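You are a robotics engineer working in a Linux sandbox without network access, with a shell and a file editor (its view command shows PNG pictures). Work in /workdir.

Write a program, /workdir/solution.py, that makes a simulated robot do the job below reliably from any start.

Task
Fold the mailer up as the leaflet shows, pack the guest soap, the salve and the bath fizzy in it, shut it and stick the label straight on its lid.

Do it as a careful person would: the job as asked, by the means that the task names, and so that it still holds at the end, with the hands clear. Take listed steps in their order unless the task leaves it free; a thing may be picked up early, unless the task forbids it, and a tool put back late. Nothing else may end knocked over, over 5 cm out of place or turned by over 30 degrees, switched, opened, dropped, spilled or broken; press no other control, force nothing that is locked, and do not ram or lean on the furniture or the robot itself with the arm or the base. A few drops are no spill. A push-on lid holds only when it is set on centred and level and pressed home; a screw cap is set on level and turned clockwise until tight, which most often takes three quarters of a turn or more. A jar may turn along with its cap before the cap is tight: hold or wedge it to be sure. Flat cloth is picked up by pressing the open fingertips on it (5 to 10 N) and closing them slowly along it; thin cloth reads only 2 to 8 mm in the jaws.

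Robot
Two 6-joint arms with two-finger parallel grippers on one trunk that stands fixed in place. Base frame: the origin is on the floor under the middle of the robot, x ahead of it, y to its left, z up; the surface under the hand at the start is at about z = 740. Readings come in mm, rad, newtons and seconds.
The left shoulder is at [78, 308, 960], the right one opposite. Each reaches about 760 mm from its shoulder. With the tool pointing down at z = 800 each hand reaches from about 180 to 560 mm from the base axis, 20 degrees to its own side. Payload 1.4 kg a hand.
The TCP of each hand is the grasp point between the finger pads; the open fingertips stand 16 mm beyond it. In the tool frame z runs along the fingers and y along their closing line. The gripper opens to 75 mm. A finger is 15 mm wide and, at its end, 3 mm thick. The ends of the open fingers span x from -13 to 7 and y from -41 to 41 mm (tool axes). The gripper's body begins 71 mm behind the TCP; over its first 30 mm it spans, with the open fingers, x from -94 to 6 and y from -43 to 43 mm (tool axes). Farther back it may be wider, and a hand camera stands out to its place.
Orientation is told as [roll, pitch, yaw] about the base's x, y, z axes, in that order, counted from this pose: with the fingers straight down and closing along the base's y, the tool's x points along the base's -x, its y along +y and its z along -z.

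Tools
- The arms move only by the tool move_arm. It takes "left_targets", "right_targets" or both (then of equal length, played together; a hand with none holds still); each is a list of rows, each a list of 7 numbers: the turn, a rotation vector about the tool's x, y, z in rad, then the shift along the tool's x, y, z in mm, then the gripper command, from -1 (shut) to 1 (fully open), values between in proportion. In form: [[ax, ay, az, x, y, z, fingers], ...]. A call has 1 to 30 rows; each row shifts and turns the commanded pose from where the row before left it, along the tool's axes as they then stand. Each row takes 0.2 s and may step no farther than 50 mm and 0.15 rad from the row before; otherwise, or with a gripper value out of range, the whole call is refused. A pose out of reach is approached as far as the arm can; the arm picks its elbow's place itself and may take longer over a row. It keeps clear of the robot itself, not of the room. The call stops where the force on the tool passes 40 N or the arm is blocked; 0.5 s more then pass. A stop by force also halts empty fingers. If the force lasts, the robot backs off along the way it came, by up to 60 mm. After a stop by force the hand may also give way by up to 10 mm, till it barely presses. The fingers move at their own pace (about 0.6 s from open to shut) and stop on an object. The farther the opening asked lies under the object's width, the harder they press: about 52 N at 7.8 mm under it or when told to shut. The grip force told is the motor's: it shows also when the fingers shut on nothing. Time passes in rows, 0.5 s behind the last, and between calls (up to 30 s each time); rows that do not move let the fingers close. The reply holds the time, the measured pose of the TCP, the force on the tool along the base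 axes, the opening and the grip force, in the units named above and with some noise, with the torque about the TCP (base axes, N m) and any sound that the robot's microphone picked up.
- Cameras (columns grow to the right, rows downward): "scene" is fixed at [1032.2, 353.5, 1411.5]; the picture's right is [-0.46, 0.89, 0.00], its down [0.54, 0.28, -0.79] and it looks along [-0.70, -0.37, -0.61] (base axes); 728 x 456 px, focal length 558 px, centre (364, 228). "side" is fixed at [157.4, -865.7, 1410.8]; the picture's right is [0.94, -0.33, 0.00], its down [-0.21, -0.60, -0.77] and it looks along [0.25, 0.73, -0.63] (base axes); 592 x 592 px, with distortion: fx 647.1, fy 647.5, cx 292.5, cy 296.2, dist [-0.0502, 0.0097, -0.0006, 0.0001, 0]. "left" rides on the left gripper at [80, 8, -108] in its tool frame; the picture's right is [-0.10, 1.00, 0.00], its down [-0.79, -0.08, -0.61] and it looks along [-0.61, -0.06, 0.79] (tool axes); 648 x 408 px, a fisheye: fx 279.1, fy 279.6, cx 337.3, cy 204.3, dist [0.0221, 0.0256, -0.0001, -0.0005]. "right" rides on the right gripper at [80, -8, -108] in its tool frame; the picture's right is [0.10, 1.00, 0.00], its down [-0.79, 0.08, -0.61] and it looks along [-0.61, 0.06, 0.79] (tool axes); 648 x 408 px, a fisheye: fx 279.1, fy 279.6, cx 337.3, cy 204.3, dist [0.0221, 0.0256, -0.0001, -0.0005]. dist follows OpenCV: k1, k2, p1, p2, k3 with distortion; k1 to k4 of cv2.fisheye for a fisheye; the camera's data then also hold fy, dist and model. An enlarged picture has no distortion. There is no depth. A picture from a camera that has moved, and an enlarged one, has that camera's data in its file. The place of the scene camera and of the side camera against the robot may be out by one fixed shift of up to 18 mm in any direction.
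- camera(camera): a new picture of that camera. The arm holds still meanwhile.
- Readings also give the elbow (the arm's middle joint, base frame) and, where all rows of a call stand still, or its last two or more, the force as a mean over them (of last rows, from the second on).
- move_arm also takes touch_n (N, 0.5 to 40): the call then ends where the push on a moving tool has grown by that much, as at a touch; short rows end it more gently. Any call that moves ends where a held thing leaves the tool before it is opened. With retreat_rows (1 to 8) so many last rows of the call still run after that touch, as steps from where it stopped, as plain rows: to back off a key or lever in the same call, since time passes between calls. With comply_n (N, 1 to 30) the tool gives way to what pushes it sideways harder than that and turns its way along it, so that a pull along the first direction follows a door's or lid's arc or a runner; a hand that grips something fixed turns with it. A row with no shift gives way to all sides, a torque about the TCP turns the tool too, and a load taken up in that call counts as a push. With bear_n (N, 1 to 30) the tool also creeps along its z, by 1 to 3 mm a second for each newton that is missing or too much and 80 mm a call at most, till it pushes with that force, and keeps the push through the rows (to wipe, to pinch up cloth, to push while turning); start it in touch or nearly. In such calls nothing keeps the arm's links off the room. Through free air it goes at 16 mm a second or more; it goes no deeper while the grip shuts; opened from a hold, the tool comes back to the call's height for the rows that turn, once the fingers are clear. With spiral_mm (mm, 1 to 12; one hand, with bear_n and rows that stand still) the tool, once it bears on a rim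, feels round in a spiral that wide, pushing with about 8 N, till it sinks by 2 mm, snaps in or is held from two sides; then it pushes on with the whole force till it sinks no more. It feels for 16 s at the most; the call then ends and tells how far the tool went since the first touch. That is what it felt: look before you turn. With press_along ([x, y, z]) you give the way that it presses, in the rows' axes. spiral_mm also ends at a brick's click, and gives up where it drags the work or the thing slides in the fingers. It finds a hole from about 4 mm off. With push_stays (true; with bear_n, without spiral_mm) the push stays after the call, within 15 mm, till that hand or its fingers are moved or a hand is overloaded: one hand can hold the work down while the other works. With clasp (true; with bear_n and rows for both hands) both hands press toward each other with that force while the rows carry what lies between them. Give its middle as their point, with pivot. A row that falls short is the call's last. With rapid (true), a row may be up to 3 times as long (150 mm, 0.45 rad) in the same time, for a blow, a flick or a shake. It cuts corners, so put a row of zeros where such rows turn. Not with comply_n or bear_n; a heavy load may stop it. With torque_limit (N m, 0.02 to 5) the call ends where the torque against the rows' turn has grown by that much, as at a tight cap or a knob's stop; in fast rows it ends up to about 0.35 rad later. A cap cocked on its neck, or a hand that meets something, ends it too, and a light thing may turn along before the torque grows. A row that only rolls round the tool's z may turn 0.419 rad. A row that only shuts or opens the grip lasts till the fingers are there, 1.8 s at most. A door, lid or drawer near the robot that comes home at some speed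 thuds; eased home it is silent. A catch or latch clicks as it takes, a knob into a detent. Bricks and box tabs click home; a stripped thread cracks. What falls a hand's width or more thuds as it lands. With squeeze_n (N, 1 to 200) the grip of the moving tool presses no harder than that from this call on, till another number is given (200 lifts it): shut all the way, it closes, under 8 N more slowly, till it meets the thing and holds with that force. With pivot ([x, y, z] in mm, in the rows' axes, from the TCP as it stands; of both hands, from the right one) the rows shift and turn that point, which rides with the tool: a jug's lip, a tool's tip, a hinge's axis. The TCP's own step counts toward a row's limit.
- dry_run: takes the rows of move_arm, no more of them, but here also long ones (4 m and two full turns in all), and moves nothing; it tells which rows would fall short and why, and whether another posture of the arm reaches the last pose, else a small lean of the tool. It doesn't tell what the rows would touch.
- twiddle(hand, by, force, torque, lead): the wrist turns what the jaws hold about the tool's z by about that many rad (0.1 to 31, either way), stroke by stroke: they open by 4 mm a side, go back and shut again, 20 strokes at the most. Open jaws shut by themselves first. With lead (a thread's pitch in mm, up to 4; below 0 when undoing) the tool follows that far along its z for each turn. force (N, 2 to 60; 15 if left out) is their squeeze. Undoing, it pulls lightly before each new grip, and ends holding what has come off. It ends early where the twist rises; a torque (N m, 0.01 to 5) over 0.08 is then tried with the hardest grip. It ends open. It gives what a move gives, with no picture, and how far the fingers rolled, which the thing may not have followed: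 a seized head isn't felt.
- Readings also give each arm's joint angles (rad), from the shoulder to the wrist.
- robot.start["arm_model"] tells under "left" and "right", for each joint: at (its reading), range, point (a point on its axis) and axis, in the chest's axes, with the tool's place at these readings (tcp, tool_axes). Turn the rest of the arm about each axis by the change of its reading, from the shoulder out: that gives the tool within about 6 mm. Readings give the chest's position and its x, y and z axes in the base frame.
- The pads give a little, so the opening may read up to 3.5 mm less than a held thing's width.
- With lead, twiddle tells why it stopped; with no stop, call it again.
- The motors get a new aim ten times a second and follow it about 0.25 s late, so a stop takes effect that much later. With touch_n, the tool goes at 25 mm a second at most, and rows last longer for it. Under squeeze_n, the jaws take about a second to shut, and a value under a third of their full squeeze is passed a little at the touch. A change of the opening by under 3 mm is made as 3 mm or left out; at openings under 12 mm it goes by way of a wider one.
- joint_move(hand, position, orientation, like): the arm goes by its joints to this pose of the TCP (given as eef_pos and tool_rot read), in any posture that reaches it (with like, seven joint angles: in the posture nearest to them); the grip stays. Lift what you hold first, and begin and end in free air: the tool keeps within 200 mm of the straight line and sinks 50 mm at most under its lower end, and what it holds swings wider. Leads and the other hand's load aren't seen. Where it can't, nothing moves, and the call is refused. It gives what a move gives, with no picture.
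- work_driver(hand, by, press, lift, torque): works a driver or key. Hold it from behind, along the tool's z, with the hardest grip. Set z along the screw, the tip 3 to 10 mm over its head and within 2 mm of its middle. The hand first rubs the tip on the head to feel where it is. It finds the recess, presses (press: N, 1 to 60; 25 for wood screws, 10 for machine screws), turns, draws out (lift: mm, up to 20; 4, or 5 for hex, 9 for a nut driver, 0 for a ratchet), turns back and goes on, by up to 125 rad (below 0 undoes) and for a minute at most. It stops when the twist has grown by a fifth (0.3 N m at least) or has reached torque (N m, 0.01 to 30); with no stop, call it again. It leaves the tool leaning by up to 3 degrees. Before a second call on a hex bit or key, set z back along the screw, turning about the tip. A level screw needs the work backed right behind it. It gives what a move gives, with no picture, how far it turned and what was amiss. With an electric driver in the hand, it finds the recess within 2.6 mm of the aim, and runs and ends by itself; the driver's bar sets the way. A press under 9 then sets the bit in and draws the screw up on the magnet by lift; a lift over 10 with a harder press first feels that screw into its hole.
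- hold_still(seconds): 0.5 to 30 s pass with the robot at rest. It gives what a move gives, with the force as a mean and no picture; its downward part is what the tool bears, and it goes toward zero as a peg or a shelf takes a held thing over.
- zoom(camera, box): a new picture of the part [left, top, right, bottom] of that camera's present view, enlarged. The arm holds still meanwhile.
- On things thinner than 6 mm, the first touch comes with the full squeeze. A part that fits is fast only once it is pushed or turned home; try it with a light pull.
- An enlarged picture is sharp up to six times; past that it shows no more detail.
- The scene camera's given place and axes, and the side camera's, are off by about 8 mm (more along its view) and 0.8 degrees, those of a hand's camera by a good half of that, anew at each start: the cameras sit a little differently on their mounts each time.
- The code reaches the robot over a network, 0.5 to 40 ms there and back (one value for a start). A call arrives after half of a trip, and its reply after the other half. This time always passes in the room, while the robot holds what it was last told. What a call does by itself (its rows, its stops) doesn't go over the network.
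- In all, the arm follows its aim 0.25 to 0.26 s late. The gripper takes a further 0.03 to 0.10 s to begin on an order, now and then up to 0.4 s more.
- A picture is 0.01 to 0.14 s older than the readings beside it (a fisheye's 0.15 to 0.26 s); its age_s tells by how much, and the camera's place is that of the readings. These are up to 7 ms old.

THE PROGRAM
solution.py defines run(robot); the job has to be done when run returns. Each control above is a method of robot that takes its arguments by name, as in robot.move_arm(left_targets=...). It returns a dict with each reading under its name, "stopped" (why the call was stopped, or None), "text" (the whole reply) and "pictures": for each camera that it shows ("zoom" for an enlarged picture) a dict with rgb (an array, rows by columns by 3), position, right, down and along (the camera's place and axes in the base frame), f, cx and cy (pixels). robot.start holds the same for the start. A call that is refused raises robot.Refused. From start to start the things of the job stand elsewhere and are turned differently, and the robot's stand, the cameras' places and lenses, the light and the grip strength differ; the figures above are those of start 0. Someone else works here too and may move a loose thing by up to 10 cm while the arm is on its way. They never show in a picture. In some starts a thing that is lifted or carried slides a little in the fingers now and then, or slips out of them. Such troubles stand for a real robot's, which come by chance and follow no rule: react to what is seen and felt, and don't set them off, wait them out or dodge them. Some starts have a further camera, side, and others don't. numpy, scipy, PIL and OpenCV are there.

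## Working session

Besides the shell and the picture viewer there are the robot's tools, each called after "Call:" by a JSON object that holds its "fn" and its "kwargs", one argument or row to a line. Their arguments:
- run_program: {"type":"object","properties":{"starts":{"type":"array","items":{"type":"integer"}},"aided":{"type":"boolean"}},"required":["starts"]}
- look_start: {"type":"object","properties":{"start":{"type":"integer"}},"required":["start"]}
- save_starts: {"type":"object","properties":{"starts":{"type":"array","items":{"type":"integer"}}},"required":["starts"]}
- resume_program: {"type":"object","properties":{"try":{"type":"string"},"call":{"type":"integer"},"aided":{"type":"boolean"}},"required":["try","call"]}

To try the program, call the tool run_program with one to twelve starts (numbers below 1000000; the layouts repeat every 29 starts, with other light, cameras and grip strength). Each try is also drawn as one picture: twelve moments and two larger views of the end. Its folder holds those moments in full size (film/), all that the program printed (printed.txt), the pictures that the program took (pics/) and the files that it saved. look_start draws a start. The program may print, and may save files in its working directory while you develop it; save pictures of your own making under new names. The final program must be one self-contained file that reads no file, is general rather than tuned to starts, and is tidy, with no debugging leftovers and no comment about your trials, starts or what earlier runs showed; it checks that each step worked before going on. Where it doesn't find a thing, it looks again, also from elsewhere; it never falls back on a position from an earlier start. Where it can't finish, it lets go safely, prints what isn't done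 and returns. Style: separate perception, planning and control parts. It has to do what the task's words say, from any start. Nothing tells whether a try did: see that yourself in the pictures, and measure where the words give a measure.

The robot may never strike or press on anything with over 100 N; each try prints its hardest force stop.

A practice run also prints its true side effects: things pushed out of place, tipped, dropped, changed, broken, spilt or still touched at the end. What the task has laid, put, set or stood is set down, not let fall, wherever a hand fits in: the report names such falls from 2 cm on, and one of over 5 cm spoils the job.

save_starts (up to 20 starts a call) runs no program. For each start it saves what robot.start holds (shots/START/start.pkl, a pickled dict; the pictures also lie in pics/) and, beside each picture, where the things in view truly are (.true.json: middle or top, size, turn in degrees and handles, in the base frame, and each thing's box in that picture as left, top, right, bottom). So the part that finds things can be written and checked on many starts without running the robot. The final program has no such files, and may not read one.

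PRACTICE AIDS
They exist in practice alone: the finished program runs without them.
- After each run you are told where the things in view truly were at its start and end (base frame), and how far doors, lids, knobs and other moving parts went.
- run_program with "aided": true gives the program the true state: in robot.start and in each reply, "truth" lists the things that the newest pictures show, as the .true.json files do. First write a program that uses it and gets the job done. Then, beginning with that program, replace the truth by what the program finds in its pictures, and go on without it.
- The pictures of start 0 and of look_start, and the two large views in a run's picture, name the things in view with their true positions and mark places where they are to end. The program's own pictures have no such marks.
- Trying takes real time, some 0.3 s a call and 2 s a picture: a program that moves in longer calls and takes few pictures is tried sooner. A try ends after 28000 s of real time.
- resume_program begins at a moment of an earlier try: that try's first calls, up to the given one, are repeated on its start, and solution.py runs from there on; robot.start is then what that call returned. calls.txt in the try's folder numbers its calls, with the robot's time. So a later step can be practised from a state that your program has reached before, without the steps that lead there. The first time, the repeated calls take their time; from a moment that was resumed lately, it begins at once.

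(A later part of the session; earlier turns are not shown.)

```bash
cd /workdir && sed -i 's/share(\[outer_part\]) > 0.4/share([outer_part]) > 0.2/' src/34_folded.py; for r in 118 119 120; do for d in runs/${r}_start*; do sed -n '/===== shut_lid/,/===== press_lid_home/p' $d/log.txt | grep held_off | awk '{printf "%s ",$2}'; done; echo; done; sed -n '/def pinned/,$p' src/55_worker.py; cat src/42_room.py; grep -n -A32 "^def plan_pin" src/4*.py | cut -d- -f3-
```

```text
6.7 -1.6 2.4 0.8 -0.9 5.9 1.2 -1.3 -1.9 -1.0 
1.5 -2.9 3.4 1.9 3.2 5.0 1.7 -3.5 1.6 0.1 0.4 0.9 
0.6 3.2 6.4 1.5 3.9 1.5 5.2 4.0 4.8 0.2 1.4 0.5 
    def pinned(self, hand, spots, stroke, *folds, against=(0, 0)):
        """This hand holds the mailer down, out of the way of the other's stroke and of these folds."""
        other = OTHER[hand]
        obstacles = np.vstack([mailer_balls(self.box, self.angles | fold) for fold in ({}, *folds)]
                              + [self.room.in_the_way(other, self.box @ step.pose, step.opening)
                                 for step in for_hand(other, stroke)])
        pin = plan_pin(self.room, hand, self.box, spots, obstacles[obstacles[:, 2] > TABLE_Z + 5], against)
        self.approach(hand, pin[0])
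        self.go(hand, pin, 80)
        yield
        self.withdraw(hand, (0, 0, 6), (0, 0, 70))

    def drag(self, strokes):
        """Both hands slide the mailer over the table."""
        self.travel({hand: self.path(hand, stroke)[0][0] for hand, stroke in strokes.items()})
        self.go_both({hand: stroke[1:2] for hand, stroke in strokes.items()}, 100)
        with contextlib.suppress(Blocked):
            self.go_both({hand: stroke[2:-2] for hand, stroke in strokes.items()}, 30)
        self.lift_off()

    def lift_off(self):
        """The hands stop pulling before they stop pressing, or they would flick the card away."""
        self.rig.wait()
        spots = {hand: self.here(hand) for hand in HANDS}
        self.go_both({hand: [spot.but(force=newtons * DOWN) for newtons in (8, 8, 5, 2, 0)] + [spot.but((0, 0, 6))]
                      for hand, spot in spots.items()}, 20)
        self.go_both({hand: [spot.but((0, 0, 80))] for hand, spot in spots.items()}, 120)

    def place_for(self, *stages, enough=20):
        """Where the mailer has room for the first of these stages; it stays where it is if it does well there."""
        present = room_for(self.room, stages[0], self.box).min()
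        if present < enough:
            goal = plan_place(self.room, self.box, *stages)
            if room_for(self.room, stages[0], goal).min() > present + 3:
                return goal
        return self.box

    def carry(self, hand, goal, lift=5):
        """The hand that holds the mailer takes it to this place."""
        if shift_between(self.box, goal) > 4:
            held = self.last[hand]
            lifted = held.but((0, 0, lift), force=np.zeros(3))
            via = plan_carry(self.room, hand, for_hand(hand, [lifted])[0].pose, self.angles, self.box, goal)
            for place, stroke in ((self.box, [lifted]), (via, [lifted]), (goal, [lifted, held])):
                self.box = place
                self.go(hand, stroke)


HAND_BALLS = np.array([(86, -8, -131, 21), (40, -8, -135, 8), (-50, 0, -58, 14), (-44, 0, -135, 30),
                       (-44, 0, -175, 34), *((x, y, -92, 14) for x in (-84, -44, -4) for y in (-33, 33))])
FINGER_BALLS = np.array([(0, 0, -5, 6), (-6, 0, -18, 11), (-4, 4, -38, 10), (-29, 4, -38, 10), (-6, 10, -62, 14),
                         (-42, 8, -60, 14), (-75, 10, -74, 14)])


def arm_balls(hand, angles, opening=None, bare=0.0, load=()):
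    """Balls (x, y, z, radius) that fill an arm; with an opening also its fingers, but for `bare` mm."""
    tip, joints, axes = arm_chain(angles)
    balls = HAND_BALLS if opening is None else np.vstack(
        [HAND_BALLS] + [(FINGER_BALLS + (0, opening / 2, 0, 0)) * (1, side, 1, 1) for side in (-1, 1)])
    balls = np.vstack([balls[balls[:, 2] < -bare], *load])
    forearm = joints[3] + np.outer((0, 60, 120, 180), rotation(FOREARM_BEND * axes[2]) @ unit(joints[2] - joints[3]))
    centres = np.vstack([apply(tip, balls[:, :3]), joints[4] - 61 * axes[4], joints[2], forearm])
    return np.c_[centres * (1, SIDE[hand], 1), np.r_[balls[:, 3], 42, 72, 46, 36, 42, 76]]


def mailer_points(angles):
    frames = panel_frames(angles)
    return np.vstack([apply(frames[name], panel.samples) for name, panel in PANELS.items()])


def mailer_balls(box, angles):
    """Small balls that cover the mailer."""
    return np.pad(apply(box, mailer_points(angles)), ((0, 0), (0, 1)), constant_values=CARD)


def gap_between(balls, others):
    return (cdist(balls[:, :3], others[:, :3]) - balls[:, 3:] - others[:, 3]).min()


def box_distance(points, centre, half):
    beyond = np.abs(points - centre) - half
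    return np.linalg.norm(np.maximum(beyond, 0), axis=-1) + np.minimum(beyond.max(-1), 0)


TRUNK, SHOULDERS = ((0, 0, 821), (157, 440, 33)), ((60, 0, 905), (42, 342, 55))


class Room:
    """What stands around the mailer, as blocks: each a frame, a middle in it and half its size."""

    def __init__(self):
        self.blocks = {"trunk": (np.eye(4), *TRUNK), "unexplored": (on_table(0, 0, 0), 0, (2000, 2000, 70))}
        self.set_limit(560)
        self.table_edge = 0.0
        self.loads = {hand: [] for hand in HANDS}
        self.misread = {hand: np.zeros(3) for hand in HANDS}   # the robot keeps clear of itself by its readings

    def set_leaflet(self, foot):
        board = foot @ turn_about((0, 0, 0), RIGHTWARD, -20)
        self.blocks |= {"leaflet": (board, (0, 200, 0), (245, 200, 400)), "behind": (board, (0, 320, 0), (900, 200, 400))}

    def set_limit(self, y):
        self.blocks["beyond"] = (on_table(0, y + 500, 0), 0, (2000, 500, 2000))

    def furnish(self, label, goods):
        """The label lies on its feeder, and the goods on a tray beyond which the arms don't go."""
        soap, salve, fizzy = (goods[name][:2, 3] for name in GOODS)
        tray = on_table(*(0.4 * soap + 0.3 * salve + 0.3 * fizzy), np.degrees(np.arctan2(*(soap - fizzy)[::-1])) - 106)
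        del self.blocks["unexplored"]
        self.blocks["tray"] = (tray, 0, (85, 110, 15))
        self.set_limit(max(410, *apply(tray, [(*corner, 0) for corner in rectangle(85, 110)])[:, 1] + 20))
        self.set_feeder(label)

    def set_feeder(self, label):
        self.blocks |= {"feeder": (label, (0, 38, -LABEL_HEIGHT), (60, 60, 84)), "label": (label, 0, (30, 45, 1))}

    def clearance(self, points, *names):
        """How far points are from the nearest block, or from the nearest of these."""
        return np.min([box_distance((points - frame[:3, 3]) @ frame[:3, :3], middle, half)
                       for frame, middle, half in map(self.blocks.get, names or self.blocks)], 0)

    def from_rim(self, points):
        """How near points come to the tray's rim, as seen from above."""
        frame, _, half = self.blocks["tray"]
        return np.abs(box_distance(apply(inverse(frame), points)[:, :2], 0, half[:2])).min()

    def within_bounds(self, points):
        """Whether points lie over the part of the table on which the left hand works."""
        return ((self.clearance(points, "leaflet", "behind", "beyond") > 20)
                & (points[..., 0] > self.table_edge) & (points[..., 1] > -150))

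    @contextlib.contextmanager
    def loaded(self, hand, balls):
        """Meanwhile a hand carries what these balls, in the frame of its fingertips, cover."""
        self.loads[hand] = balls
        try:
            yield
        finally:
            self.loads[hand] = []

    def in_the_way(self, hand, tip, opening):
        """Balls round an arm that the other one has to keep off, both in truth and by the readings."""
        balls = arm_balls(hand, joint_angles(hand, tip), opening) + (0, 0, 0, 4)
        return np.vstack([balls, balls + (*(self.misread[hand] - self.misread[OTHER[hand]]), 0)])

    def free(self, hand, balls):
        body = [box_distance(balls[:, :3] + self.misread[hand], *part) for part in (TRUNK, SHOULDERS)]
        return (np.min([self.clearance(balls[:, :3]), balls[:, 2] - TABLE_Z, *body], 0) - balls[:, 3]).min()

    def margin(self, hand, tip, opening=None):
        """How much room (mm) an arm has at this pose; a degree to a joint's end counts as 2 mm."""
        angles = joint_angles(hand, tip)
        ends = 2 * np.degrees(np.r_[angles - JOINT_LOW, JOINT_HIGH - angles].min())
        if ends < 0:
            return ends - separation(as_right(hand, arm_chain(angles)[0]), tip)[0]
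        ends = min(ends, 10 + spare_reach(angles))
        if opening is not None:
            ends = min(ends, self.clearance(finger_edges(tip, opening)).min() + 10)
        return min(self.free(hand, arm_balls(hand, angles)), ends)

    def space(self, hand, tip, obstacles, opening=0.0):
        """The same, with these obstacles in the room."""
        return min(self.margin(hand, tip), gap_between(arm_balls(hand, joint_angles(hand, tip), opening), obstacles))

    def route(self, hand, start, goal, opening, obstacles, care=1):
        """Poses on a short way through the joints' space that keeps off the room and the obstacles."""
        def clearance(angles):
            balls = arm_balls(hand, angles, opening, load=self.loads[hand])
            return np.array([self.free(hand, balls), gap_between(balls, obstacles)])

        def steps(*corners):
            return np.vstack([np.linspace(a, b, 2 + int(np.abs((b - a) * JOINT_LEVER).max() / 18))[1:]
                              for a, b in zip(corners, corners[1:])])

        def corners():
            """Ways round the straight one, then ways by the arm's place of rest; each with its drawback."""
            detours = np.random.default_rng(0).normal(size=(150, 6)) * np.linspace(0, 160, 150)[:, None] / JOINT_LEVER
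            yield from ((0.0, first + np.outer((0.2, 0.8), last - first) + detour) for detour in detours)
            yield from ((40.0, [joint_angles(hand, rest_pose(hand)) + detour]) for detour in detours[::3])

        first, last = (joint_angles(hand, within_reach(hand, tip)) for tip in (start, goal))
        at_first, at_last = clearance(first), clearance(last)
        best, least = None, np.inf
        for lack, via in corners():
            way = steps(first, *np.clip(via, JOINT_LOW + 0.1, JOINT_HIGH - 0.05), last)
            count = np.arange(len(way))[:, None]
            wanted = np.minimum(ELBOW_ROOM * care ** 0.5, np.minimum(at_first + 2 * care * count, at_last + 2 * count[::-1]) - 2)
            for index in np.argsort(count[:, 0] % 5, kind="stable"):
                lack += np.sum(np.maximum(wanted[index] - clearance(way[index]), 0) ** 2)
                if lack >= least:
                    break
            else:
                best, least = way, lack
                if lack == 0:
                    break
        return [as_right(hand, arm_chain(angles)[0]) for angles in best[-3::-2][::-1]] + [goal]


src/45_folds.py:53:def plan_pin(room, hand, box, spots, obstacles, against=(0, 0)):
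    """The most upright pin, on the earliest of these spots, that leaves the arm enough room."""
    def merit(choice):
        rank, heading, *lean = choice
        above, low = (box @ step.pose for step in for_hand(hand, pin_down(spots[rank], heading, lean)[:2]))
        angles = joint_angles(hand, low)
        space = min(room.margin(hand, above), room.margin(hand, low), gap_between(arm_balls(hand, angles), obstacles),
                    gap_between(arm_balls(hand, angles, 0.0, 30), obstacles) + 8)
        return min(space, 22) - 0.1 * np.hypot(*lean) - 0.01 * abs(heading) - 2 * rank

    rank, heading, *lean = max(itertools.product(range(len(spots)), range(-90, 31, 15), range(0, 49, 8),
                                                        range(-32, 9, 8)), key=merit)
    return pin_down(spots[rank], heading, lean, against)


def drag(hand, motion, newtons, spot, heading, *lean):
    """A fingertip presses on the mailer and takes part in this motion of it over the table."""
    touch = Waypoint(spot, heading, lean).against(DOWN)
    way = place_of(motion) * (SIDE[hand], 1, SIDE[hand]) * DRAG_EXCESS
    poses = [moved(np.eye(4), *share * way) @ touch.pose for share in np.linspace(0, 1, 5)]
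    pull = newtons * DOWN + 6 * unit(poses[-1][:3, 3] - poses[0][:3, 3])
    end = touch.but(pose=poses[-1])
    return ([touch.but((0, 0, 70)), touch.but((0, 0, 6)), touch.but(force=newtons * DOWN)]
            + [touch.but(pose=p, force=pull) for p in poses] + [end.but((0, 0, 6)), end.but((0, 0, 80))])


def plan_drag(room, box, goal, newtons):
    """For each hand, its stroke in a drag by both; the farther apart they press, the better the blank turns."""
    def options(hand, spot):
        for heading, *lean in itertools.product(range(-120, 1, 30), (-12, 0, 12, 25), (-25, -10, 8, 24)):
            stroke = drag(hand, inverse(box) @ goal, newtons, (*spot, CARD), heading, *lean)
            tips = [box @ step.pose for step in for_hand(hand, stroke[:2] + stroke[-2:])]
            space = min(25, *(min(room.margin(hand, tip, 0.0), tip[0, 3] - room.table_edge) for tip in tips))
```

```bash
cd /workdir && cat src/20_arm.py; sed -n 66,200p src/60_job.py
```

```text
# ======================================================================================
# The arms: kinematics, and what lies between their readings and the truth
# ======================================================================================

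JOINT_LOW = np.array([-2.583, -1.536, 0.36, -1.536, 0.2, -2.059])    # short of a straight elbow or wrist
JOINT_HIGH = np.array([3.019, 2.059, 3.054, 1.536, 3.107, 2.059])
JOINT_STIFFNESS = np.array([240.0, 300.0, 280.0, 30.0, 18.0, 15.0])
JOINT_LEVER = np.array([350.0, 300.0, 280.0, 200.0, 170.0, 130.0])   # about how far the hand goes per rad
SHOULDER = np.array([60.0, -300.0, 960.0])
UPPER_ARM, FOREARM, FOREARM_BEND, WRIST_LINK = 264.0, 252.24, 0.2402, 74.3
TIP_FROM_TCP = np.array([0.0, 0.0, 16.0])
TIP_CORNER = np.array([5.6, 0.0, -0.4])    # the outermost point of the shut fingers, as their camera sees them
TIP_FROM_WRIST = np.array([44.0, 0.0, 166.1]) + TIP_FROM_TCP
CAMERA_FROM_TIP = np.array([82.0, 0.0, -124.0])
FULL_GAP, TIP_WIDTH, TIP_THICKNESS = 75.0, 12.0, 2.5
MIRROR = np.diag([1.0, -1.0, 1.0, 1.0])


def as_right(hand, frame):
    """The left arm is the mirror image of the right one."""
    return MIRROR @ frame @ MIRROR if hand == "left" else frame


def joint_angles(hand, tip):
    """The six joint angles for a fingertip pose; the elbow is straight where it is too far."""
    tip = as_right(hand, tip)
    across, _, along = tip[:3, :3].T
    wrist = apply(tip, -TIP_FROM_WRIST) - SHOULDER
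    outward = unit([wrist[0], wrist[1], 0])
    normal = np.array([-outward[1], outward[0], 0])
    pitch = np.arctan2(along @ outward, along[2]) % (2 * np.pi)
    swivel = np.cos(pitch) * outward - [0, 0, np.sin(pitch)]
    reach = wrist @ outward - WRIST_LINK * np.sin(pitch) - 20
    height = wrist[2] - WRIST_LINK * np.cos(pitch)
    elbow = np.arccos(np.clip((reach ** 2 + height ** 2 - UPPER_ARM ** 2 - FOREARM ** 2)
                              / (2 * UPPER_ARM * FOREARM), -1, 1))
    shoulder = np.arctan2(reach, height) - np.arctan2(FOREARM * np.sin(elbow),
                                                      UPPER_ARM + FOREARM * np.cos(elbow))
    return np.array([np.arctan2(outward[1], outward[0]), shoulder, elbow + FOREARM_BEND,
                     pitch - shoulder - elbow - FOREARM_BEND,
                     np.pi / 2 - np.arcsin(np.clip(along @ normal, -1, 1)),
                     np.arctan2(-swivel @ tip[:3, 1], swivel @ across)])


def joint_margin(hand, tip):
    """How far (rad) the nearest joint is from its end; below zero the pose is out of reach."""
    angles = joint_angles(hand, tip)
    return min((angles - JOINT_LOW).min(), (JOINT_HIGH - angles).min())


def spare_reach(angles):
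    """By how much (mm) the arm could still stretch."""
    return (UPPER_ARM + FOREARM) * (1 - np.cos((angles[2] - FOREARM_BEND) / 2))


def arm_chain(angles):
    """Fingertip pose of the right arm, and a point on and the direction of each joint's axis."""
    links = ((0, 0, 0), (20, 0, 0), (0, 0, UPPER_ARM), (-60, 0, 245), (0, 0, WRIST_LINK), (0, 0, 0))
    point, axes, points, directions = SHOULDER, np.eye(3), [], []
    for link, axis, angle in zip(links, (2, 1, 1, 1, 0, 2), angles - [0, 0, 0, 0, np.pi / 2, 0]):
        point = point + axes @ link
        points.append(point)
        directions.append(axes[:, axis])
        axes = axes @ rotation(np.eye(3)[axis] * angle)
    return pose(point + axes @ TIP_FROM_WRIST, axes), np.array(points), np.array(directions)


def within_reach(hand, tip):
    """This pose, or the nearest one that the joints allow; shoulder and wrist make up for bending the elbow."""
    angles = joint_angles(hand, tip)
    angles += max(0.0, JOINT_LOW[2] + 0.01 - angles[2]) * np.array([0, -0.49, 1, -0.51, 0, 0])
    return as_right(hand, arm_chain(np.clip(angles, JOINT_LOW + 0.01, JOINT_HIGH - 0.01))[0])


def gravity_torques(angles):
    """Roughly what the arm's own weight puts on each joint (N m)."""
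    tip, points, directions = arm_chain(angles)
    centres = np.array([points[0], points[1:3].mean(0), points[2:4].mean(0),
                        points[4] - 50 * directions[4], points[4], apply(tip, (-44, 0, -116))])
    weights = np.triu(np.tile([0, 13.7, 9.8, 4.5, 3.9, 5.9], (6, 1)))
    moments = (weights @ centres - weights.sum(1)[:, None] * points) / 1000
    return moments[:, 0] * directions[:, 1] - moments[:, 1] * directions[:, 0]


def pushing(hand, tip, force):
    """The pose to aim at so that the soft joints make fingertips held at `tip` exert `force`."""
    angles = joint_angles(hand, tip)
    rest, points, directions = arm_chain(angles)
    levers = np.cross(directions, rest[:3, 3] - points) / 1000
    torques = levers @ (np.asarray(force) * (1, SIDE[hand], 1))
    return tip @ as_right(hand, inverse(rest) @ arm_chain(angles + torques / JOINT_STIFFNESS)[0])


class ArmModel:
    """Joint offsets, sag and play of one arm, and how its base and its camera really sit."""

    SPREAD = np.r_[0.5, 1, 1, 4, 3, 3,                  # joint offsets, degrees
                   0.01, 0.1, 0.15, 0.5, 0.3, 0.01,     # sag, degrees per N m
                   0.01, 0.01, 0.01, 0.25, 0.25, 0.01,  # play, degrees
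                   15, 10, 5, 0.4, 0.6, 0.4,            # shift of the hand (mm) and tilt of the base (degrees)
                   3, 4, 6, 0.5, 0.5, 0.5]              # camera, mm and degrees
    LONGEST_SHIFT = 0.15                                # rad; the shift fades where it would take more of a joint

    def __init__(self, hand, mount):
        self.hand = hand
        self.mount = mount
        self.errors = np.zeros(len(self.SPREAD))
        self.trim = np.zeros(6), np.zeros(3)

    def tip_at(self, angles, torques):
        offset, sag, play, base, _ = self.errors.reshape(5, 6)
        tip, points, directions = arm_chain(angles)
        jacobian = np.c_[np.cross(directions, tip[:3, 3] - points), directions].T
        shift = np.linalg.solve(jacobian + 1e-6 * np.eye(6), np.r_[base[:3], 0, 0, 0])
        shift /= max(1, np.abs(shift).max() / self.LONGEST_SHIFT)
        tip = arm_chain(angles + shift + np.radians(offset + sag * torques + play * np.tanh(torques / 0.1)))[0]
        tilt = rotation(np.radians(base[3:]))
        return as_right(self.hand, pose(SHOULDER - tilt @ SHOULDER, tilt) @ tip)

    def camera_on(self, tip):
        slip = self.errors[-6:]
        return tip @ self.mount @ pose(slip[:3], rotation(np.radians(slip[3:])))

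    def trim_at(self, angles):
        there, shift = self.trim
        return shift * np.exp(-np.sum(((angles - there) * JOINT_LEVER / 250) ** 2))

    def correct(self, read, shift):
        """The hand was seen this far from where it was thought to be; that holds for like postures, too."""
        angles = joint_angles(self.hand, read)
        self.trim = angles, self.trim_at(angles) + shift

    def true_pose(self, read):
        angles = joint_angles(self.hand, read)
        nominal = as_right(self.hand, arm_chain(angles)[0])
        return pose(self.trim_at(angles)) @ read @ inverse(nominal) @ self.tip_at(angles, gravity_torques(angles))

    def read_pose(self, true):
        read = true
        for _ in range(4):
            read = read @ inverse(self.true_pose(read)) @ true
        return read

    def misread(self, tip):
        """How far from its true place the hand's body is read."""
        return apply(self.read_pose(tip), -TIP_FROM_WRIST / 2) - apply(tip, -TIP_FROM_WRIST / 2)


def calibrate(models, sightings, tip_rays, blank):
    """Fit the arm models to (hand, read pose, camera pose in the box frame) triples; returns the blank's frame."""
    postures = [joint_angles(hand, read) for hand, read, _ in sightings]
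    torques = [gravity_torques(angles) for angles in postures]

    def adopt(x):
        for hand, share in zip(HANDS, x[3:].reshape(2, -1)):
            models[hand].errors = share * ArmModel.SPREAD

    def misfit(x):
        adopt(x)
        box, rows, drift = on_table(*x[:3]), [], np.zeros(2)
        for (hand, read, seen), angles, torque in zip(sightings, postures, torques):
            tip = models[hand].tip_at(angles, torque)
            drift += (tip - read)[:2, 3] / len(sightings)
            gap = inverse(box @ seen) @ models[hand].camera_on(tip)
            rows += [apply(gap, (0, 0, 150)) - (0, 0, 150), 150 * rotation_vector(gap[:3, :3])]
        rows += [300 * (unit(apply(inverse(models[hand].camera_on(np.eye(4))), TIP_CORNER)) - ray)
                 for hand, ray in tip_rays.items()]
        return np.r_[np.ravel(rows) / 0.4, x[3:], drift / 3]

    best = np.r_[place_of(blank), np.zeros(2 * len(ArmModel.SPREAD))]
    for loss in ("linear", "soft_l1", "cauchy"):
        best = least_squares(misfit, best, loss=loss, f_scale=2, max_nfev=25, ftol=1e-4).x
    adopt(best)
    return on_table(*best[:3])


    def explore(self):
        self.locate_goods(GOODS)
        self.label = self.search("right", find_label, ["label"])["label"]
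        self.room.furnish(self.label, self.goods)

    def place_blank(self):
        """Drag the flat blank to where the arms can work on it."""
        goal = plan_place(self.room, self.box, "flat", "walls")
        wanted, newtons = min(22, room_for(self.room, "flat", goal).min()), 12
        self.observe()
        for attempt in range(9):
            turn = abs(place_of(inverse(goal) @ self.box)[2])
            if room_for(self.room, "flat", self.box).min() > wanted - 1.5 * attempt and turn < 5 + attempt:
                break
            before = self.box
            self.drag(plan_drag(self.room, self.box, step_towards(self.room, self.box, goal), newtons))
            self.observe()
            if shift_between(before, self.box) < 6:
                newtons = min(newtons + 4, 24)
        require(room_for(self.room, "flat", self.box).min() > 0, "the flat mailer can't be brought within reach")
        self.rest()

    def take_flap(self, hold):
        """The flat flap is bent up by friction, till a finger fits under it."""
        lift, lower = lift_flap()
        scoop = scoop_flap() + [holding_flap(*hold, 14), holding_flap(*hold)]
        for _ in attempts("the lid's flap doesn't come up", 5):
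            with self.pinned("left", [(x, 172) for x in (30, 50, 70)], lift + scoop, against=(-1, 0)):
                self.do("right", brace_flap())
                self.go("right", lift, 30)
                self.rig.wait(3)
                self.go("right", lower + scoop)
            if self.holds("right", 4, 3):
                break
            self.let_go("right", FORK, 50, 0)

    def heave(self, start, bent, slack):
        """The back wall is bent up by the lid's flap."""
        stroke = swing_lid(start, bent)
        with self.pinned("left", [(10, -20), (10, -5), (10, 10), (-25, -5)], stroke, {"back": bent[0]}):
            self.go("right", stroke)
            self.rig.wait(SETTING_TIME)
            self.go("right", swing_lid(bent, slack, effort=0), 80)
        self.angles |= {"back": slack[0], "right flap": slack[1]}
        self.rest("left")

    def start_back_wall(self):
        """Bend the back wall up and pull the mailer to where there is more room; returns the hold on the flap."""
        goal, wall = self.place_for("walls", "front ear"), self.angles["back"]
        hold, bent, slack, _ = plan_heave(self.room, "right", self.box, goal, wall)
        if wall < 15:
            self.take_flap(hold)
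        else:
            self.do("right", retake_flap(hold, self.angles["right flap"]))
            require(self.holds("right"), "the lid's flap was missed")
        if wall < 40:
            self.heave(hold, bent, slack)
            hold = slack
        self.carry("right", goal, 0)
        return hold

    def catch_wall(self, slack, leant):
        """Leant back by its lid, the mailer lifts its front wall into the left hand."""
        catch = catch_front_wall()
        self.approach("left", catch[0])
        self.go("right", [holding_flap(*leant).but((0, 0, 10))])
        self.angles |= {"pitch": 13, "roll": -2, "back": leant[0] + 13, "right flap": leant[1]}
        self.observe("left", "pitch", "roll", "back")
        self.angles |= {"pitch": 6, "roll": 0, "front": 30, "back": slack[0], "right flap": 28}
        self.go("left", catch[:3])
        self.go_both({"left": catch[3:] + [anchor_front_wall(62)], "right": [holding_flap(*slack).but((0, 6, 0))]})
        require(self.holds("left", 5, 4), "the front wall was missed")
        self.angles["front"] = 54

    def set_back_wall(self):
        """The right hand bends the back wall past square, and then the flap flat again."""
        self.go("right", 2 * [self.last["right"].but(opening=36)]
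                + regrip_flap(plan_second_heave(self.room, "right", self.box)[0])[:1])
        for attempt in attempts("the lid's flap doesn't come flat again", 4):
            self.observe(None, "pitch", "roll", "back", "right flap")
            slope = self.angles["back"] - self.angles["pitch"]
            if attempt and self.angles["right flap"] < 8 + 3 * attempt:
                break
            start, bent, slack = plan_second_heave(self.room, "right", self.box, min(slope + 11, 56))
            regrip = regrip_flap(start)
            self.go("right", [regrip[0].but(back=45 * (attempt > 0)), *regrip])
            require(self.holds("right"), "the lid's flap was missed")
            self.go("right", swing_lid(start, bent))
            self.rig.wait(SETTING_TIME)
            self.go("right", swing_lid(bent, slack, effort=0), 80)
            self.rig.wait(5 * SETTING_TIME)
            self.go("right", leave_flap(slack), 80)
            self.angles |= {"back": 58, "right flap": 6}

    def set_front_wall(self):
        self.go("left", [anchor_front_wall(104)])
        self.rig.wait(SETTING_TIME)
        self.go("left", [anchor_front_wall(62)])
        self.leave_front_wall()
        self.angles |= {"pitch": 0, "roll": 0, "front": 56}

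    def walls_stand(self):
        return min(self.angles["front"], self.angles["back"]) > 42

    def raise_walls(self):
        if self.walls_stand() and self.angles["right flap"] < 18:
            return
        hold = self.start_back_wall()
        _, bent, slack, leant = plan_heave(self.room, "right", self.box, self.box, hold[0], hold[2:])
        if slack[0] > hold[0] + 3:
            self.heave(hold, bent, slack)
            hold = slack
        self.catch_wall((hold[0], *slack[1:]), (hold[0] - 25, *leant[1:]))
        as_caught = self.box
        self.set_back_wall()
        self.rebase(as_caught)
        self.set_front_wall()
        self.observe("left", "front", "back")
        require(self.walls_stand(), "the front and back walls don't stay up")

    def take_front_wall(self):
        wall = self.angles["front"]
        around = holding_front(max(wall, 68), opening=36)
        around = around.but(holding_front(wall).pose[:3, 3] - around.pose[:3, 3])
        self.do("left", [around.but((0, -4, 0), back=45), around.but((0, -4, 0)), around.but(opening=0.0)])
        require(self.holds("left"), "the front wall was missed")
        self.go("left", [holding_front(100).but((0, 0, 5)), holding_front(90).but(force=2 * DOWN)])
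        self.angles["front"] = 88
        self.observe()

    def leave_front_wall(self):
        held = self.last["left"].but(force=np.zeros(3))
        self.go("left", [held] + [held.but((0, -4, 0), back, opening=44) for back in (0, 40)], 80)

    def turn_ear_in(self, hand, wall, degrees):
```

```bash
cd /workdir && grep -h -B2 "flap is in the tuck" runs/*_start*/log.txt | grep held_off | tr '\n' ' '; echo; grep -h "meet the robot" runs/11[2-9]_start*/log.txt runs/120*/log.txt -l | tr '\n' ' '; cat > tmp/d9.py <<'E'
from vw import *
j=ck('runs/120_start257/ck_raise_walls.pkl'); room=j.room
print(room.misread)
for box in (j.box,on_table(226,-47,-68)):
    goal=on_table(368,-85,-103); hold,bent,slack,_=plan_heave(room,'right',box,goal,0); stroke=swing_lid(hold,bent)
    ob=np.vstack([mailer_balls(box,j.angles|f) for f in ({},{"back":bent[0]})]+[room.in_the_way('right',box@s.pose,s.opening) for s in stroke]); ob=ob[ob[:,2]>745]
    R=arm_balls('right',joint_angles('right',box@stroke[0].pose),0)
    for spots in ([(10,-20),(10,-5),(10,10),(-25,-5)],):
        pin=plan_pin(room,'left',box,spots,ob); tip=box@for_hand('left',pin)[1].pose; a=joint_angles('left',tip)
        B=arm_balls('left',a); print(tip[:3,3],tip[:3,2].round(2),tip[:3,0].round(2),np.degrees(a),why(room,'left',tip),room.margin('left',tip),gap_between(B,R))
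        print(B[[0,3,4,11,12,13,14,15,16]].T); print((box_distance(B[:,:3]+room.misread['left'],*SHOULDERS)-B[:,3]).round(), (cdist(B[:,:3],R[:,:3])-B[:,3:]-R[:,3]).min(1).round())
E
./py tmp/d9.py
```

```text
    held_off 11.9     held_off 15.2 
runs/112_start148/log.txt runs/112_start25/log.txt runs/113_start54/log.txt runs/113_start83/log.txt runs/116_start112/log.txt runs/116_start141/log.txt runs/118_start162/log.txt runs/118_start205/log.txt runs/119_start191/log.txt runs/120_start257/log.txt {'left': array([-5. , -4.2,  8.6]), 'right': array([-10. ,  18.9,  12. ])}
[213.6 -47.6 749.9] [ 0.1 -0.1 -1. ] [-0.1  1.  -0.1] [ 68.   39.1 102.5  30.3  89.6 -17.9] 6trun10 0.749728531915224 39.99641731050923
[[ 209.7  210.4  208.6  230.9  129.9  204.4  190.5  176.6  162.6]
 [  55.2  -73.3  -68.1 -123.2  126.9  -57.6  -23.1   11.4   45.9]
 [ 868.3  889.5  929.1  944.6 1164.7 1009.7 1056.8 1103.9 1150.9]
 [  21.    30.    34.    42.    72.    46.    36.    42.    76. ]]
[ 82.  98.  97.  73.  68. 127.  61. 124.  58. 122.  56.  82. 143.  68.  98. 126. 131.] [239. 211. 175. 127. 102. 124. 163. 145. 185. 171. 210.  40. 253.  69. 112. 148. 163.]
[230.7 -72.1 751.6] [ 0.1 -0.4 -0.9] [-0.1  0.9 -0.4] [ 66.8  33.2 115.4   7.4  89.5 -16.1] 14trun10 8.570589984372788 43.666161782400934
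[[ 210.9  214.1  208.   228.9  124.7  195.1  182.8  170.5  158.2]
 [  57.2  -61.4  -46.3  -94.9  148.7  -15.9   12.9   41.7   70.4]
 [ 838.3  892.2  928.8  960.1 1180.9 1003.1 1054.3 1105.5 1156.7]
 [  21.    30.    34.    42.    72.    46.    36.    42.    76. ]]
[ 83.  99. 107.  77.  67. 136.  71. 132.  67. 129.  64.  80. 158.  56.  92. 125. 136.] [232. 220. 152. 127. 112. 109. 146. 130. 174. 157. 206.  44. 269. 101. 137. 167. 177.]
```

View /workdir/runs/120_start257/p01_fail.png

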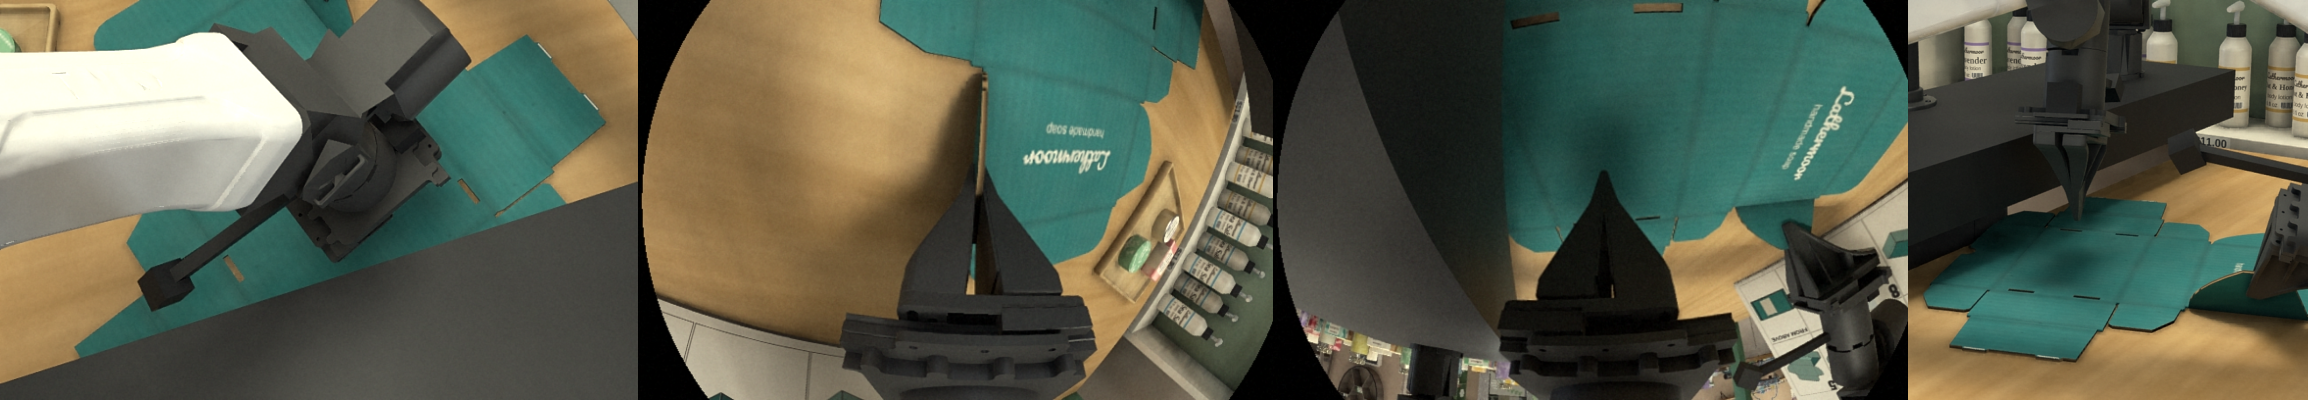

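```bash
cd /workdir && cat > tmp/e.py <<'E'
from rep import *
rep('src/45_folds.py','''        space = min(room.margin(hand, above), room.margin(hand, low), gap_between(arm_balls(hand, angles), obstacles),
                    gap_between(arm_balls(hand, angles, 0.0, 30), obstacles) + 8)
        return min(space, 22) - 0.1 * np.hypot(*lean) - 0.01 * abs(heading) - 2 * rank

    rank, heading, *lean = max(itertools.product(range(len(spots)), range(-90, 31, 15), range(0, 49, 8),
                                                        range(-32, 9, 8)), key=merit)''','''        margin = min(room.margin(hand, above), room.margin(hand, low))
        space = min(margin, 3 * margin - 20, gap_between(arm_balls(hand, angles), obstacles),
                    gap_between(arm_balls(hand, angles, 0.0, 30), obstacles) + 8)
        return min(space, 22) - 0.1 * np.hypot(*lean) - 0.01 * abs(heading) - 2 * rank

    rank, heading, *lean = max(itertools.product(range(len(spots)), range(-90, 31, 15), range(0, 49, 8), range(-32, 9, 8)),
                               key=merit)''')
rep('src/60_job.py','''self.held_off("right", -DOWN) > 8:
            self.go("right", roll[::-1])''','''self.held_off("right", -DOWN) > 9.5:
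            self.go("right", roll[::-1])''','[(10, -20), (10, -5), (10, 10), (-25, -5)]','[(10, -20), (10, -5), (10, 10), (-25, -5), (-25, 5)]')
E
PYTHONPATH=. python tmp/e.py;  python build.py >/dev/null; cp tmp/solution_117.py solution.py; sed -i 's/gap_between(B,R))/gap_between(B,R),gap_between(B,ob))/; /print(B\[/d' tmp/d9.py; ./py tmp/d9.py; grep -h -A1 "meet the robot" runs/11[6-9]_start*/log.txt | cut -c1-150 | head -30
```

```text
{'left': array([-5. , -4.2,  8.6]), 'right': array([-10. ,  18.9,  12. ])}
[227.8 -42.7 750.2] [ 0.2 -0.1 -1. ] [-0.3  0.9 -0.1] [ 67.9  39.5 102.3  29.8  97.5  -3.6] 10trun0 5.974061964221079 39.26804204702259 -2.099853457274591
[231.5 -34.  750.7] [ 0.1 -0.3 -1. ] [-0.4  0.9 -0.3] [ 62.7  32.8 114.1  17.1  88.5  -5.1] 16trun0 12.267351909534717 47.11666991426992 4.540613768249372
   !![159] left hand out of reach, approached as far as the arm can: row 4 (row 4: the arm would meet the robot's body; short by 11.0 mm and 0.0 rad)
   !![161] left hand out of reach, approached as far as the arm can: row 1 (row 1: the arm would meet the robot's body; short by 29.0 mm and 0.0 rad)
MISHAP raise_walls an arm was held up (out of reach)
--
   !![181] left hand out of reach, approached as far as the arm can: row 4 (row 4: the arm would meet the robot's body; short by 8.0 mm and 0.0 rad)
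   !![183] left hand out of reach, approached as far as the arm can: row 1 (row 1: the arm would meet the robot's body; short by 25.0 mm and 0.0 rad)
MISHAP raise_walls an arm was held up (out of reach)
--
   !![135] left hand out of reach, approached as far as the arm can: row 7 (row 7: the arm would meet the robot's body; short by 10.0 mm and 0.017 rad
#135 t190 pinned L(-16,5,3) F(-6,-2,8) g0.0 |  | off 1,1,0 z0 tilt0
--
   !![241] right hand out of reach, approached as far as the arm can: row 11 (row 11: the arm would meet the robot's body; short by 12.0 mm and 0.0 ra
   !! refused joint_move it found no way there; nothing moved
   !![242] right hand out of reach, approached as far as the arm can: row 1 (row 1: the arm would meet the robot's body; short by 27.0 mm and 0.017 ra
MISHAP fold_right_ears an arm was held up (out of reach)
--
   !![247] right hand out of reach, approached as far as the arm can: row 1 (row 1: the arm would meet the robot's body; short by 3.0 mm and 0.0 rad)
   !! refused joint_move it found no way there; nothing moved
   !![248] right hand out of reach, approached as far as the arm can: row 3 (row 3: the arm would meet the robot's body; short by 18.0 mm and 0.0 rad)
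   !![250] right hand out of reach, approached as far as the arm can: row 1 (row 1: the arm would meet the robot's body; short by 35.0 mm and 0.0 rad)
#252 t390 let_go L(-91,-59,112) F(1,0,-3) g26.6 | front=56 | off 0,8,-2 z0 tilt0
--
   !![135] left hand out of reach, approached as far as the arm can: row 7 (row 7: the arm would meet the robot's body; short by 4.0 mm and 0.017 rad)
#135 t198 pinned L(-19,6,2) F(-1,-2,14) g0.0 |  | off -0,0,0 z0 tilt0
```

```bash
cd /workdir && cat > tmp/d10.py <<'E'
from vw import *
for f in sorted(glob.glob('runs/119_start*/ck_raise_walls.pkl')+glob.glob('runs/120_start*/ck_raise_walls.pkl')+glob.glob('runs/118_start*/ck_raise_walls.pkl')):
    j=ck(f); room=j.room
    if j.box[0,3]>250: continue
    import re; goal=on_table(*map(float,re.search(r'plan_place walls .*-> (\S+)',open(f[:-18]+'log.txt').read())[1].split(',')))
    hold,bent,slack,_=plan_heave(room,'right',j.box,goal,0); stroke=swing_lid(hold,bent); out=[]
    for s in (0,12):
        box=pose((s,0,0))@j.box
        ob=np.vstack([mailer_balls(box,j.angles|f) for f in ({},{"back":bent[0]})]+[room.in_the_way('right',box@s.pose,s.opening) for s in stroke]); ob=ob[ob[:,2]>745]
        pin=plan_pin(room,'left',box,[(10,-20),(10,-5),(10,10),(-25,-5),(-25,5)],ob); tip=box@for_hand('left',pin)[1].pose; B=arm_balls('left',joint_angles('left',tip))
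        out.append(np.array([room.margin('left',tip),gap_between(B,ob),room.clearance(apply(box,mailer_points({})),'leaflet','feeder','tray').min(),min(room.margin('right',box@s.pose) for s in stroke)]))
    print(f[5:17],place_of(j.box),*out)
E
./py tmp/d10.py
```

```text
118_start162 [ 228.8 -174.5  -88.7] [10.2 17.7 38.6 14.2] [22.2 17.7 39.3  7.6]
119_start191 [ 228.2 -175.   -88.6] [ 9.7 17.7 37.9 14.3] [21.7 17.7 38.4  7.7]
120_start257 [221.6 -55.4 -70.9] [ 6.  -2.1 23.7 14.8] [11.3 10.1 20.2  3.9]
```

```bash
cd /workdir && sed -i 's/for s in (0,12):/for s in (0,7,12):/; s/        box=pose((s,0,0))@j.box/        box=pose((s,0,0))@j.box; hold,bent,slack,_=plan_heave(room,"right",box,goal,0); stroke=swing_lid(hold,bent); out.append((bent,min((room.margin("right",box@s.pose),why(room,"right",box@s.pose)) for s in stroke)[1]))/' tmp/d10.py; ./py tmp/d10.py | sed 's/np.float64//g'; grep -A28 "^def plan_heave" src/45_folds.py; grep -n '"flat"' -A3 src/48_places.py
```

```text
118_start162 [ 228.8 -174.5  -88.7] ((86, 40, 16), '14J5-') [10.2 17.7 38.6 14.2] ((90, 40, 18), '13J5-') [17.2  9.6 38.8 13.1] ((90, 40, 18), '11leaf11') [10.1  8.1 39.3 11.4]
119_start191 [ 228.2 -175.   -88.6] ((86, 40, 16), '14J5-') [ 9.7 17.7 37.9 14.3] ((90, 40, 18), '13J5-') [16.7  9.8 37.8 13.1] ((90, 40, 18), '12leaf11') [ 9.4  8.1 38.4 11.6]
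120_start257 [221.6 -55.4 -70.9] ((90, 32, 14), '15J5-') [ 6.  -2.1 23.7 14.8] ((82, 40, 6), '16J3+') [14.2 10.7 21.6 16.2] ((82, 40, 4), '16J3+') [11.3 23.8 20.2 16.3]
def plan_heave(room, hand, box, goal, start=0, slants=range(-2, 31, 2)):
    """The holds with which a hand takes the lid, bends it up, lets it rest and, at `goal`, leans it back."""
    def option(wall, slant):
        rest = sprung_back(wall)
        spaces, holds = zip(*(best_hold(room, hand, frame, [(angle, flap, slant) for flap in flaps])
                              for frame, angle, flaps in ((box, start, (50, 57, 65)), (box, wall, (24, 32, 40)),
                                                          (goal, rest, (25, 33)), (goal, rest - 25, (45, 52, 60)),
                                                          (box, wall / 2, (42,)))))
        return min(spaces) + wall / 3 - abs(slant) / 100, holds[:4]

    return max(itertools.starmap(option, itertools.product(range(78, 95, 4), slants)))[1]


def plan_second_heave(room, hand, box, first=56):
    """The holds with which a hand takes the half-raised lid, bends it over, and flattens the flap again."""
    for least, wall, last, slant, flap in itertools.product((10, 0), range(116, 90, -4), range(76, 89, 4),
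                                                            range(22, 51, 4), (24, 32, 40)):
        start, bent, slack = (first, flap, slant), (wall, -7, slant), (last, -13, slant)
        stroke = for_hand(hand, leave_flap(slack) + swing_lid(bent, slack) + swing_lid(start, bent))
        if all(room.margin(hand, box @ step.pose) > least for step in stroke):
            return start, bent, slack
    raise Failure("the back wall can't be bent over here")


def regrip_flap(hold):
    """The hand turns wide open, or its lower finger would bear the lid and drag it along."""
    return [holding_flap(*hold, opening).but((-opening / 3, 0, 0)) for opening in (51, 51, 34, 17, 0, 0)]


14:        "flat": ({}, 46, {"left": pin_down((30, 172), -45, (24, -24)),
15-                          "right": ends(brace_flap(), scoop_flap(), swing_lid((0, 55, 6), (82, 36, 6)))}),
16-        "walls": ({"back": 32}, 75, {"left": catch_front_wall() + [anchor_front_wall(104)],
17-                                     "right": [holding_flap(47, 33, 8), holding_flap(22, 60, 8)]
```

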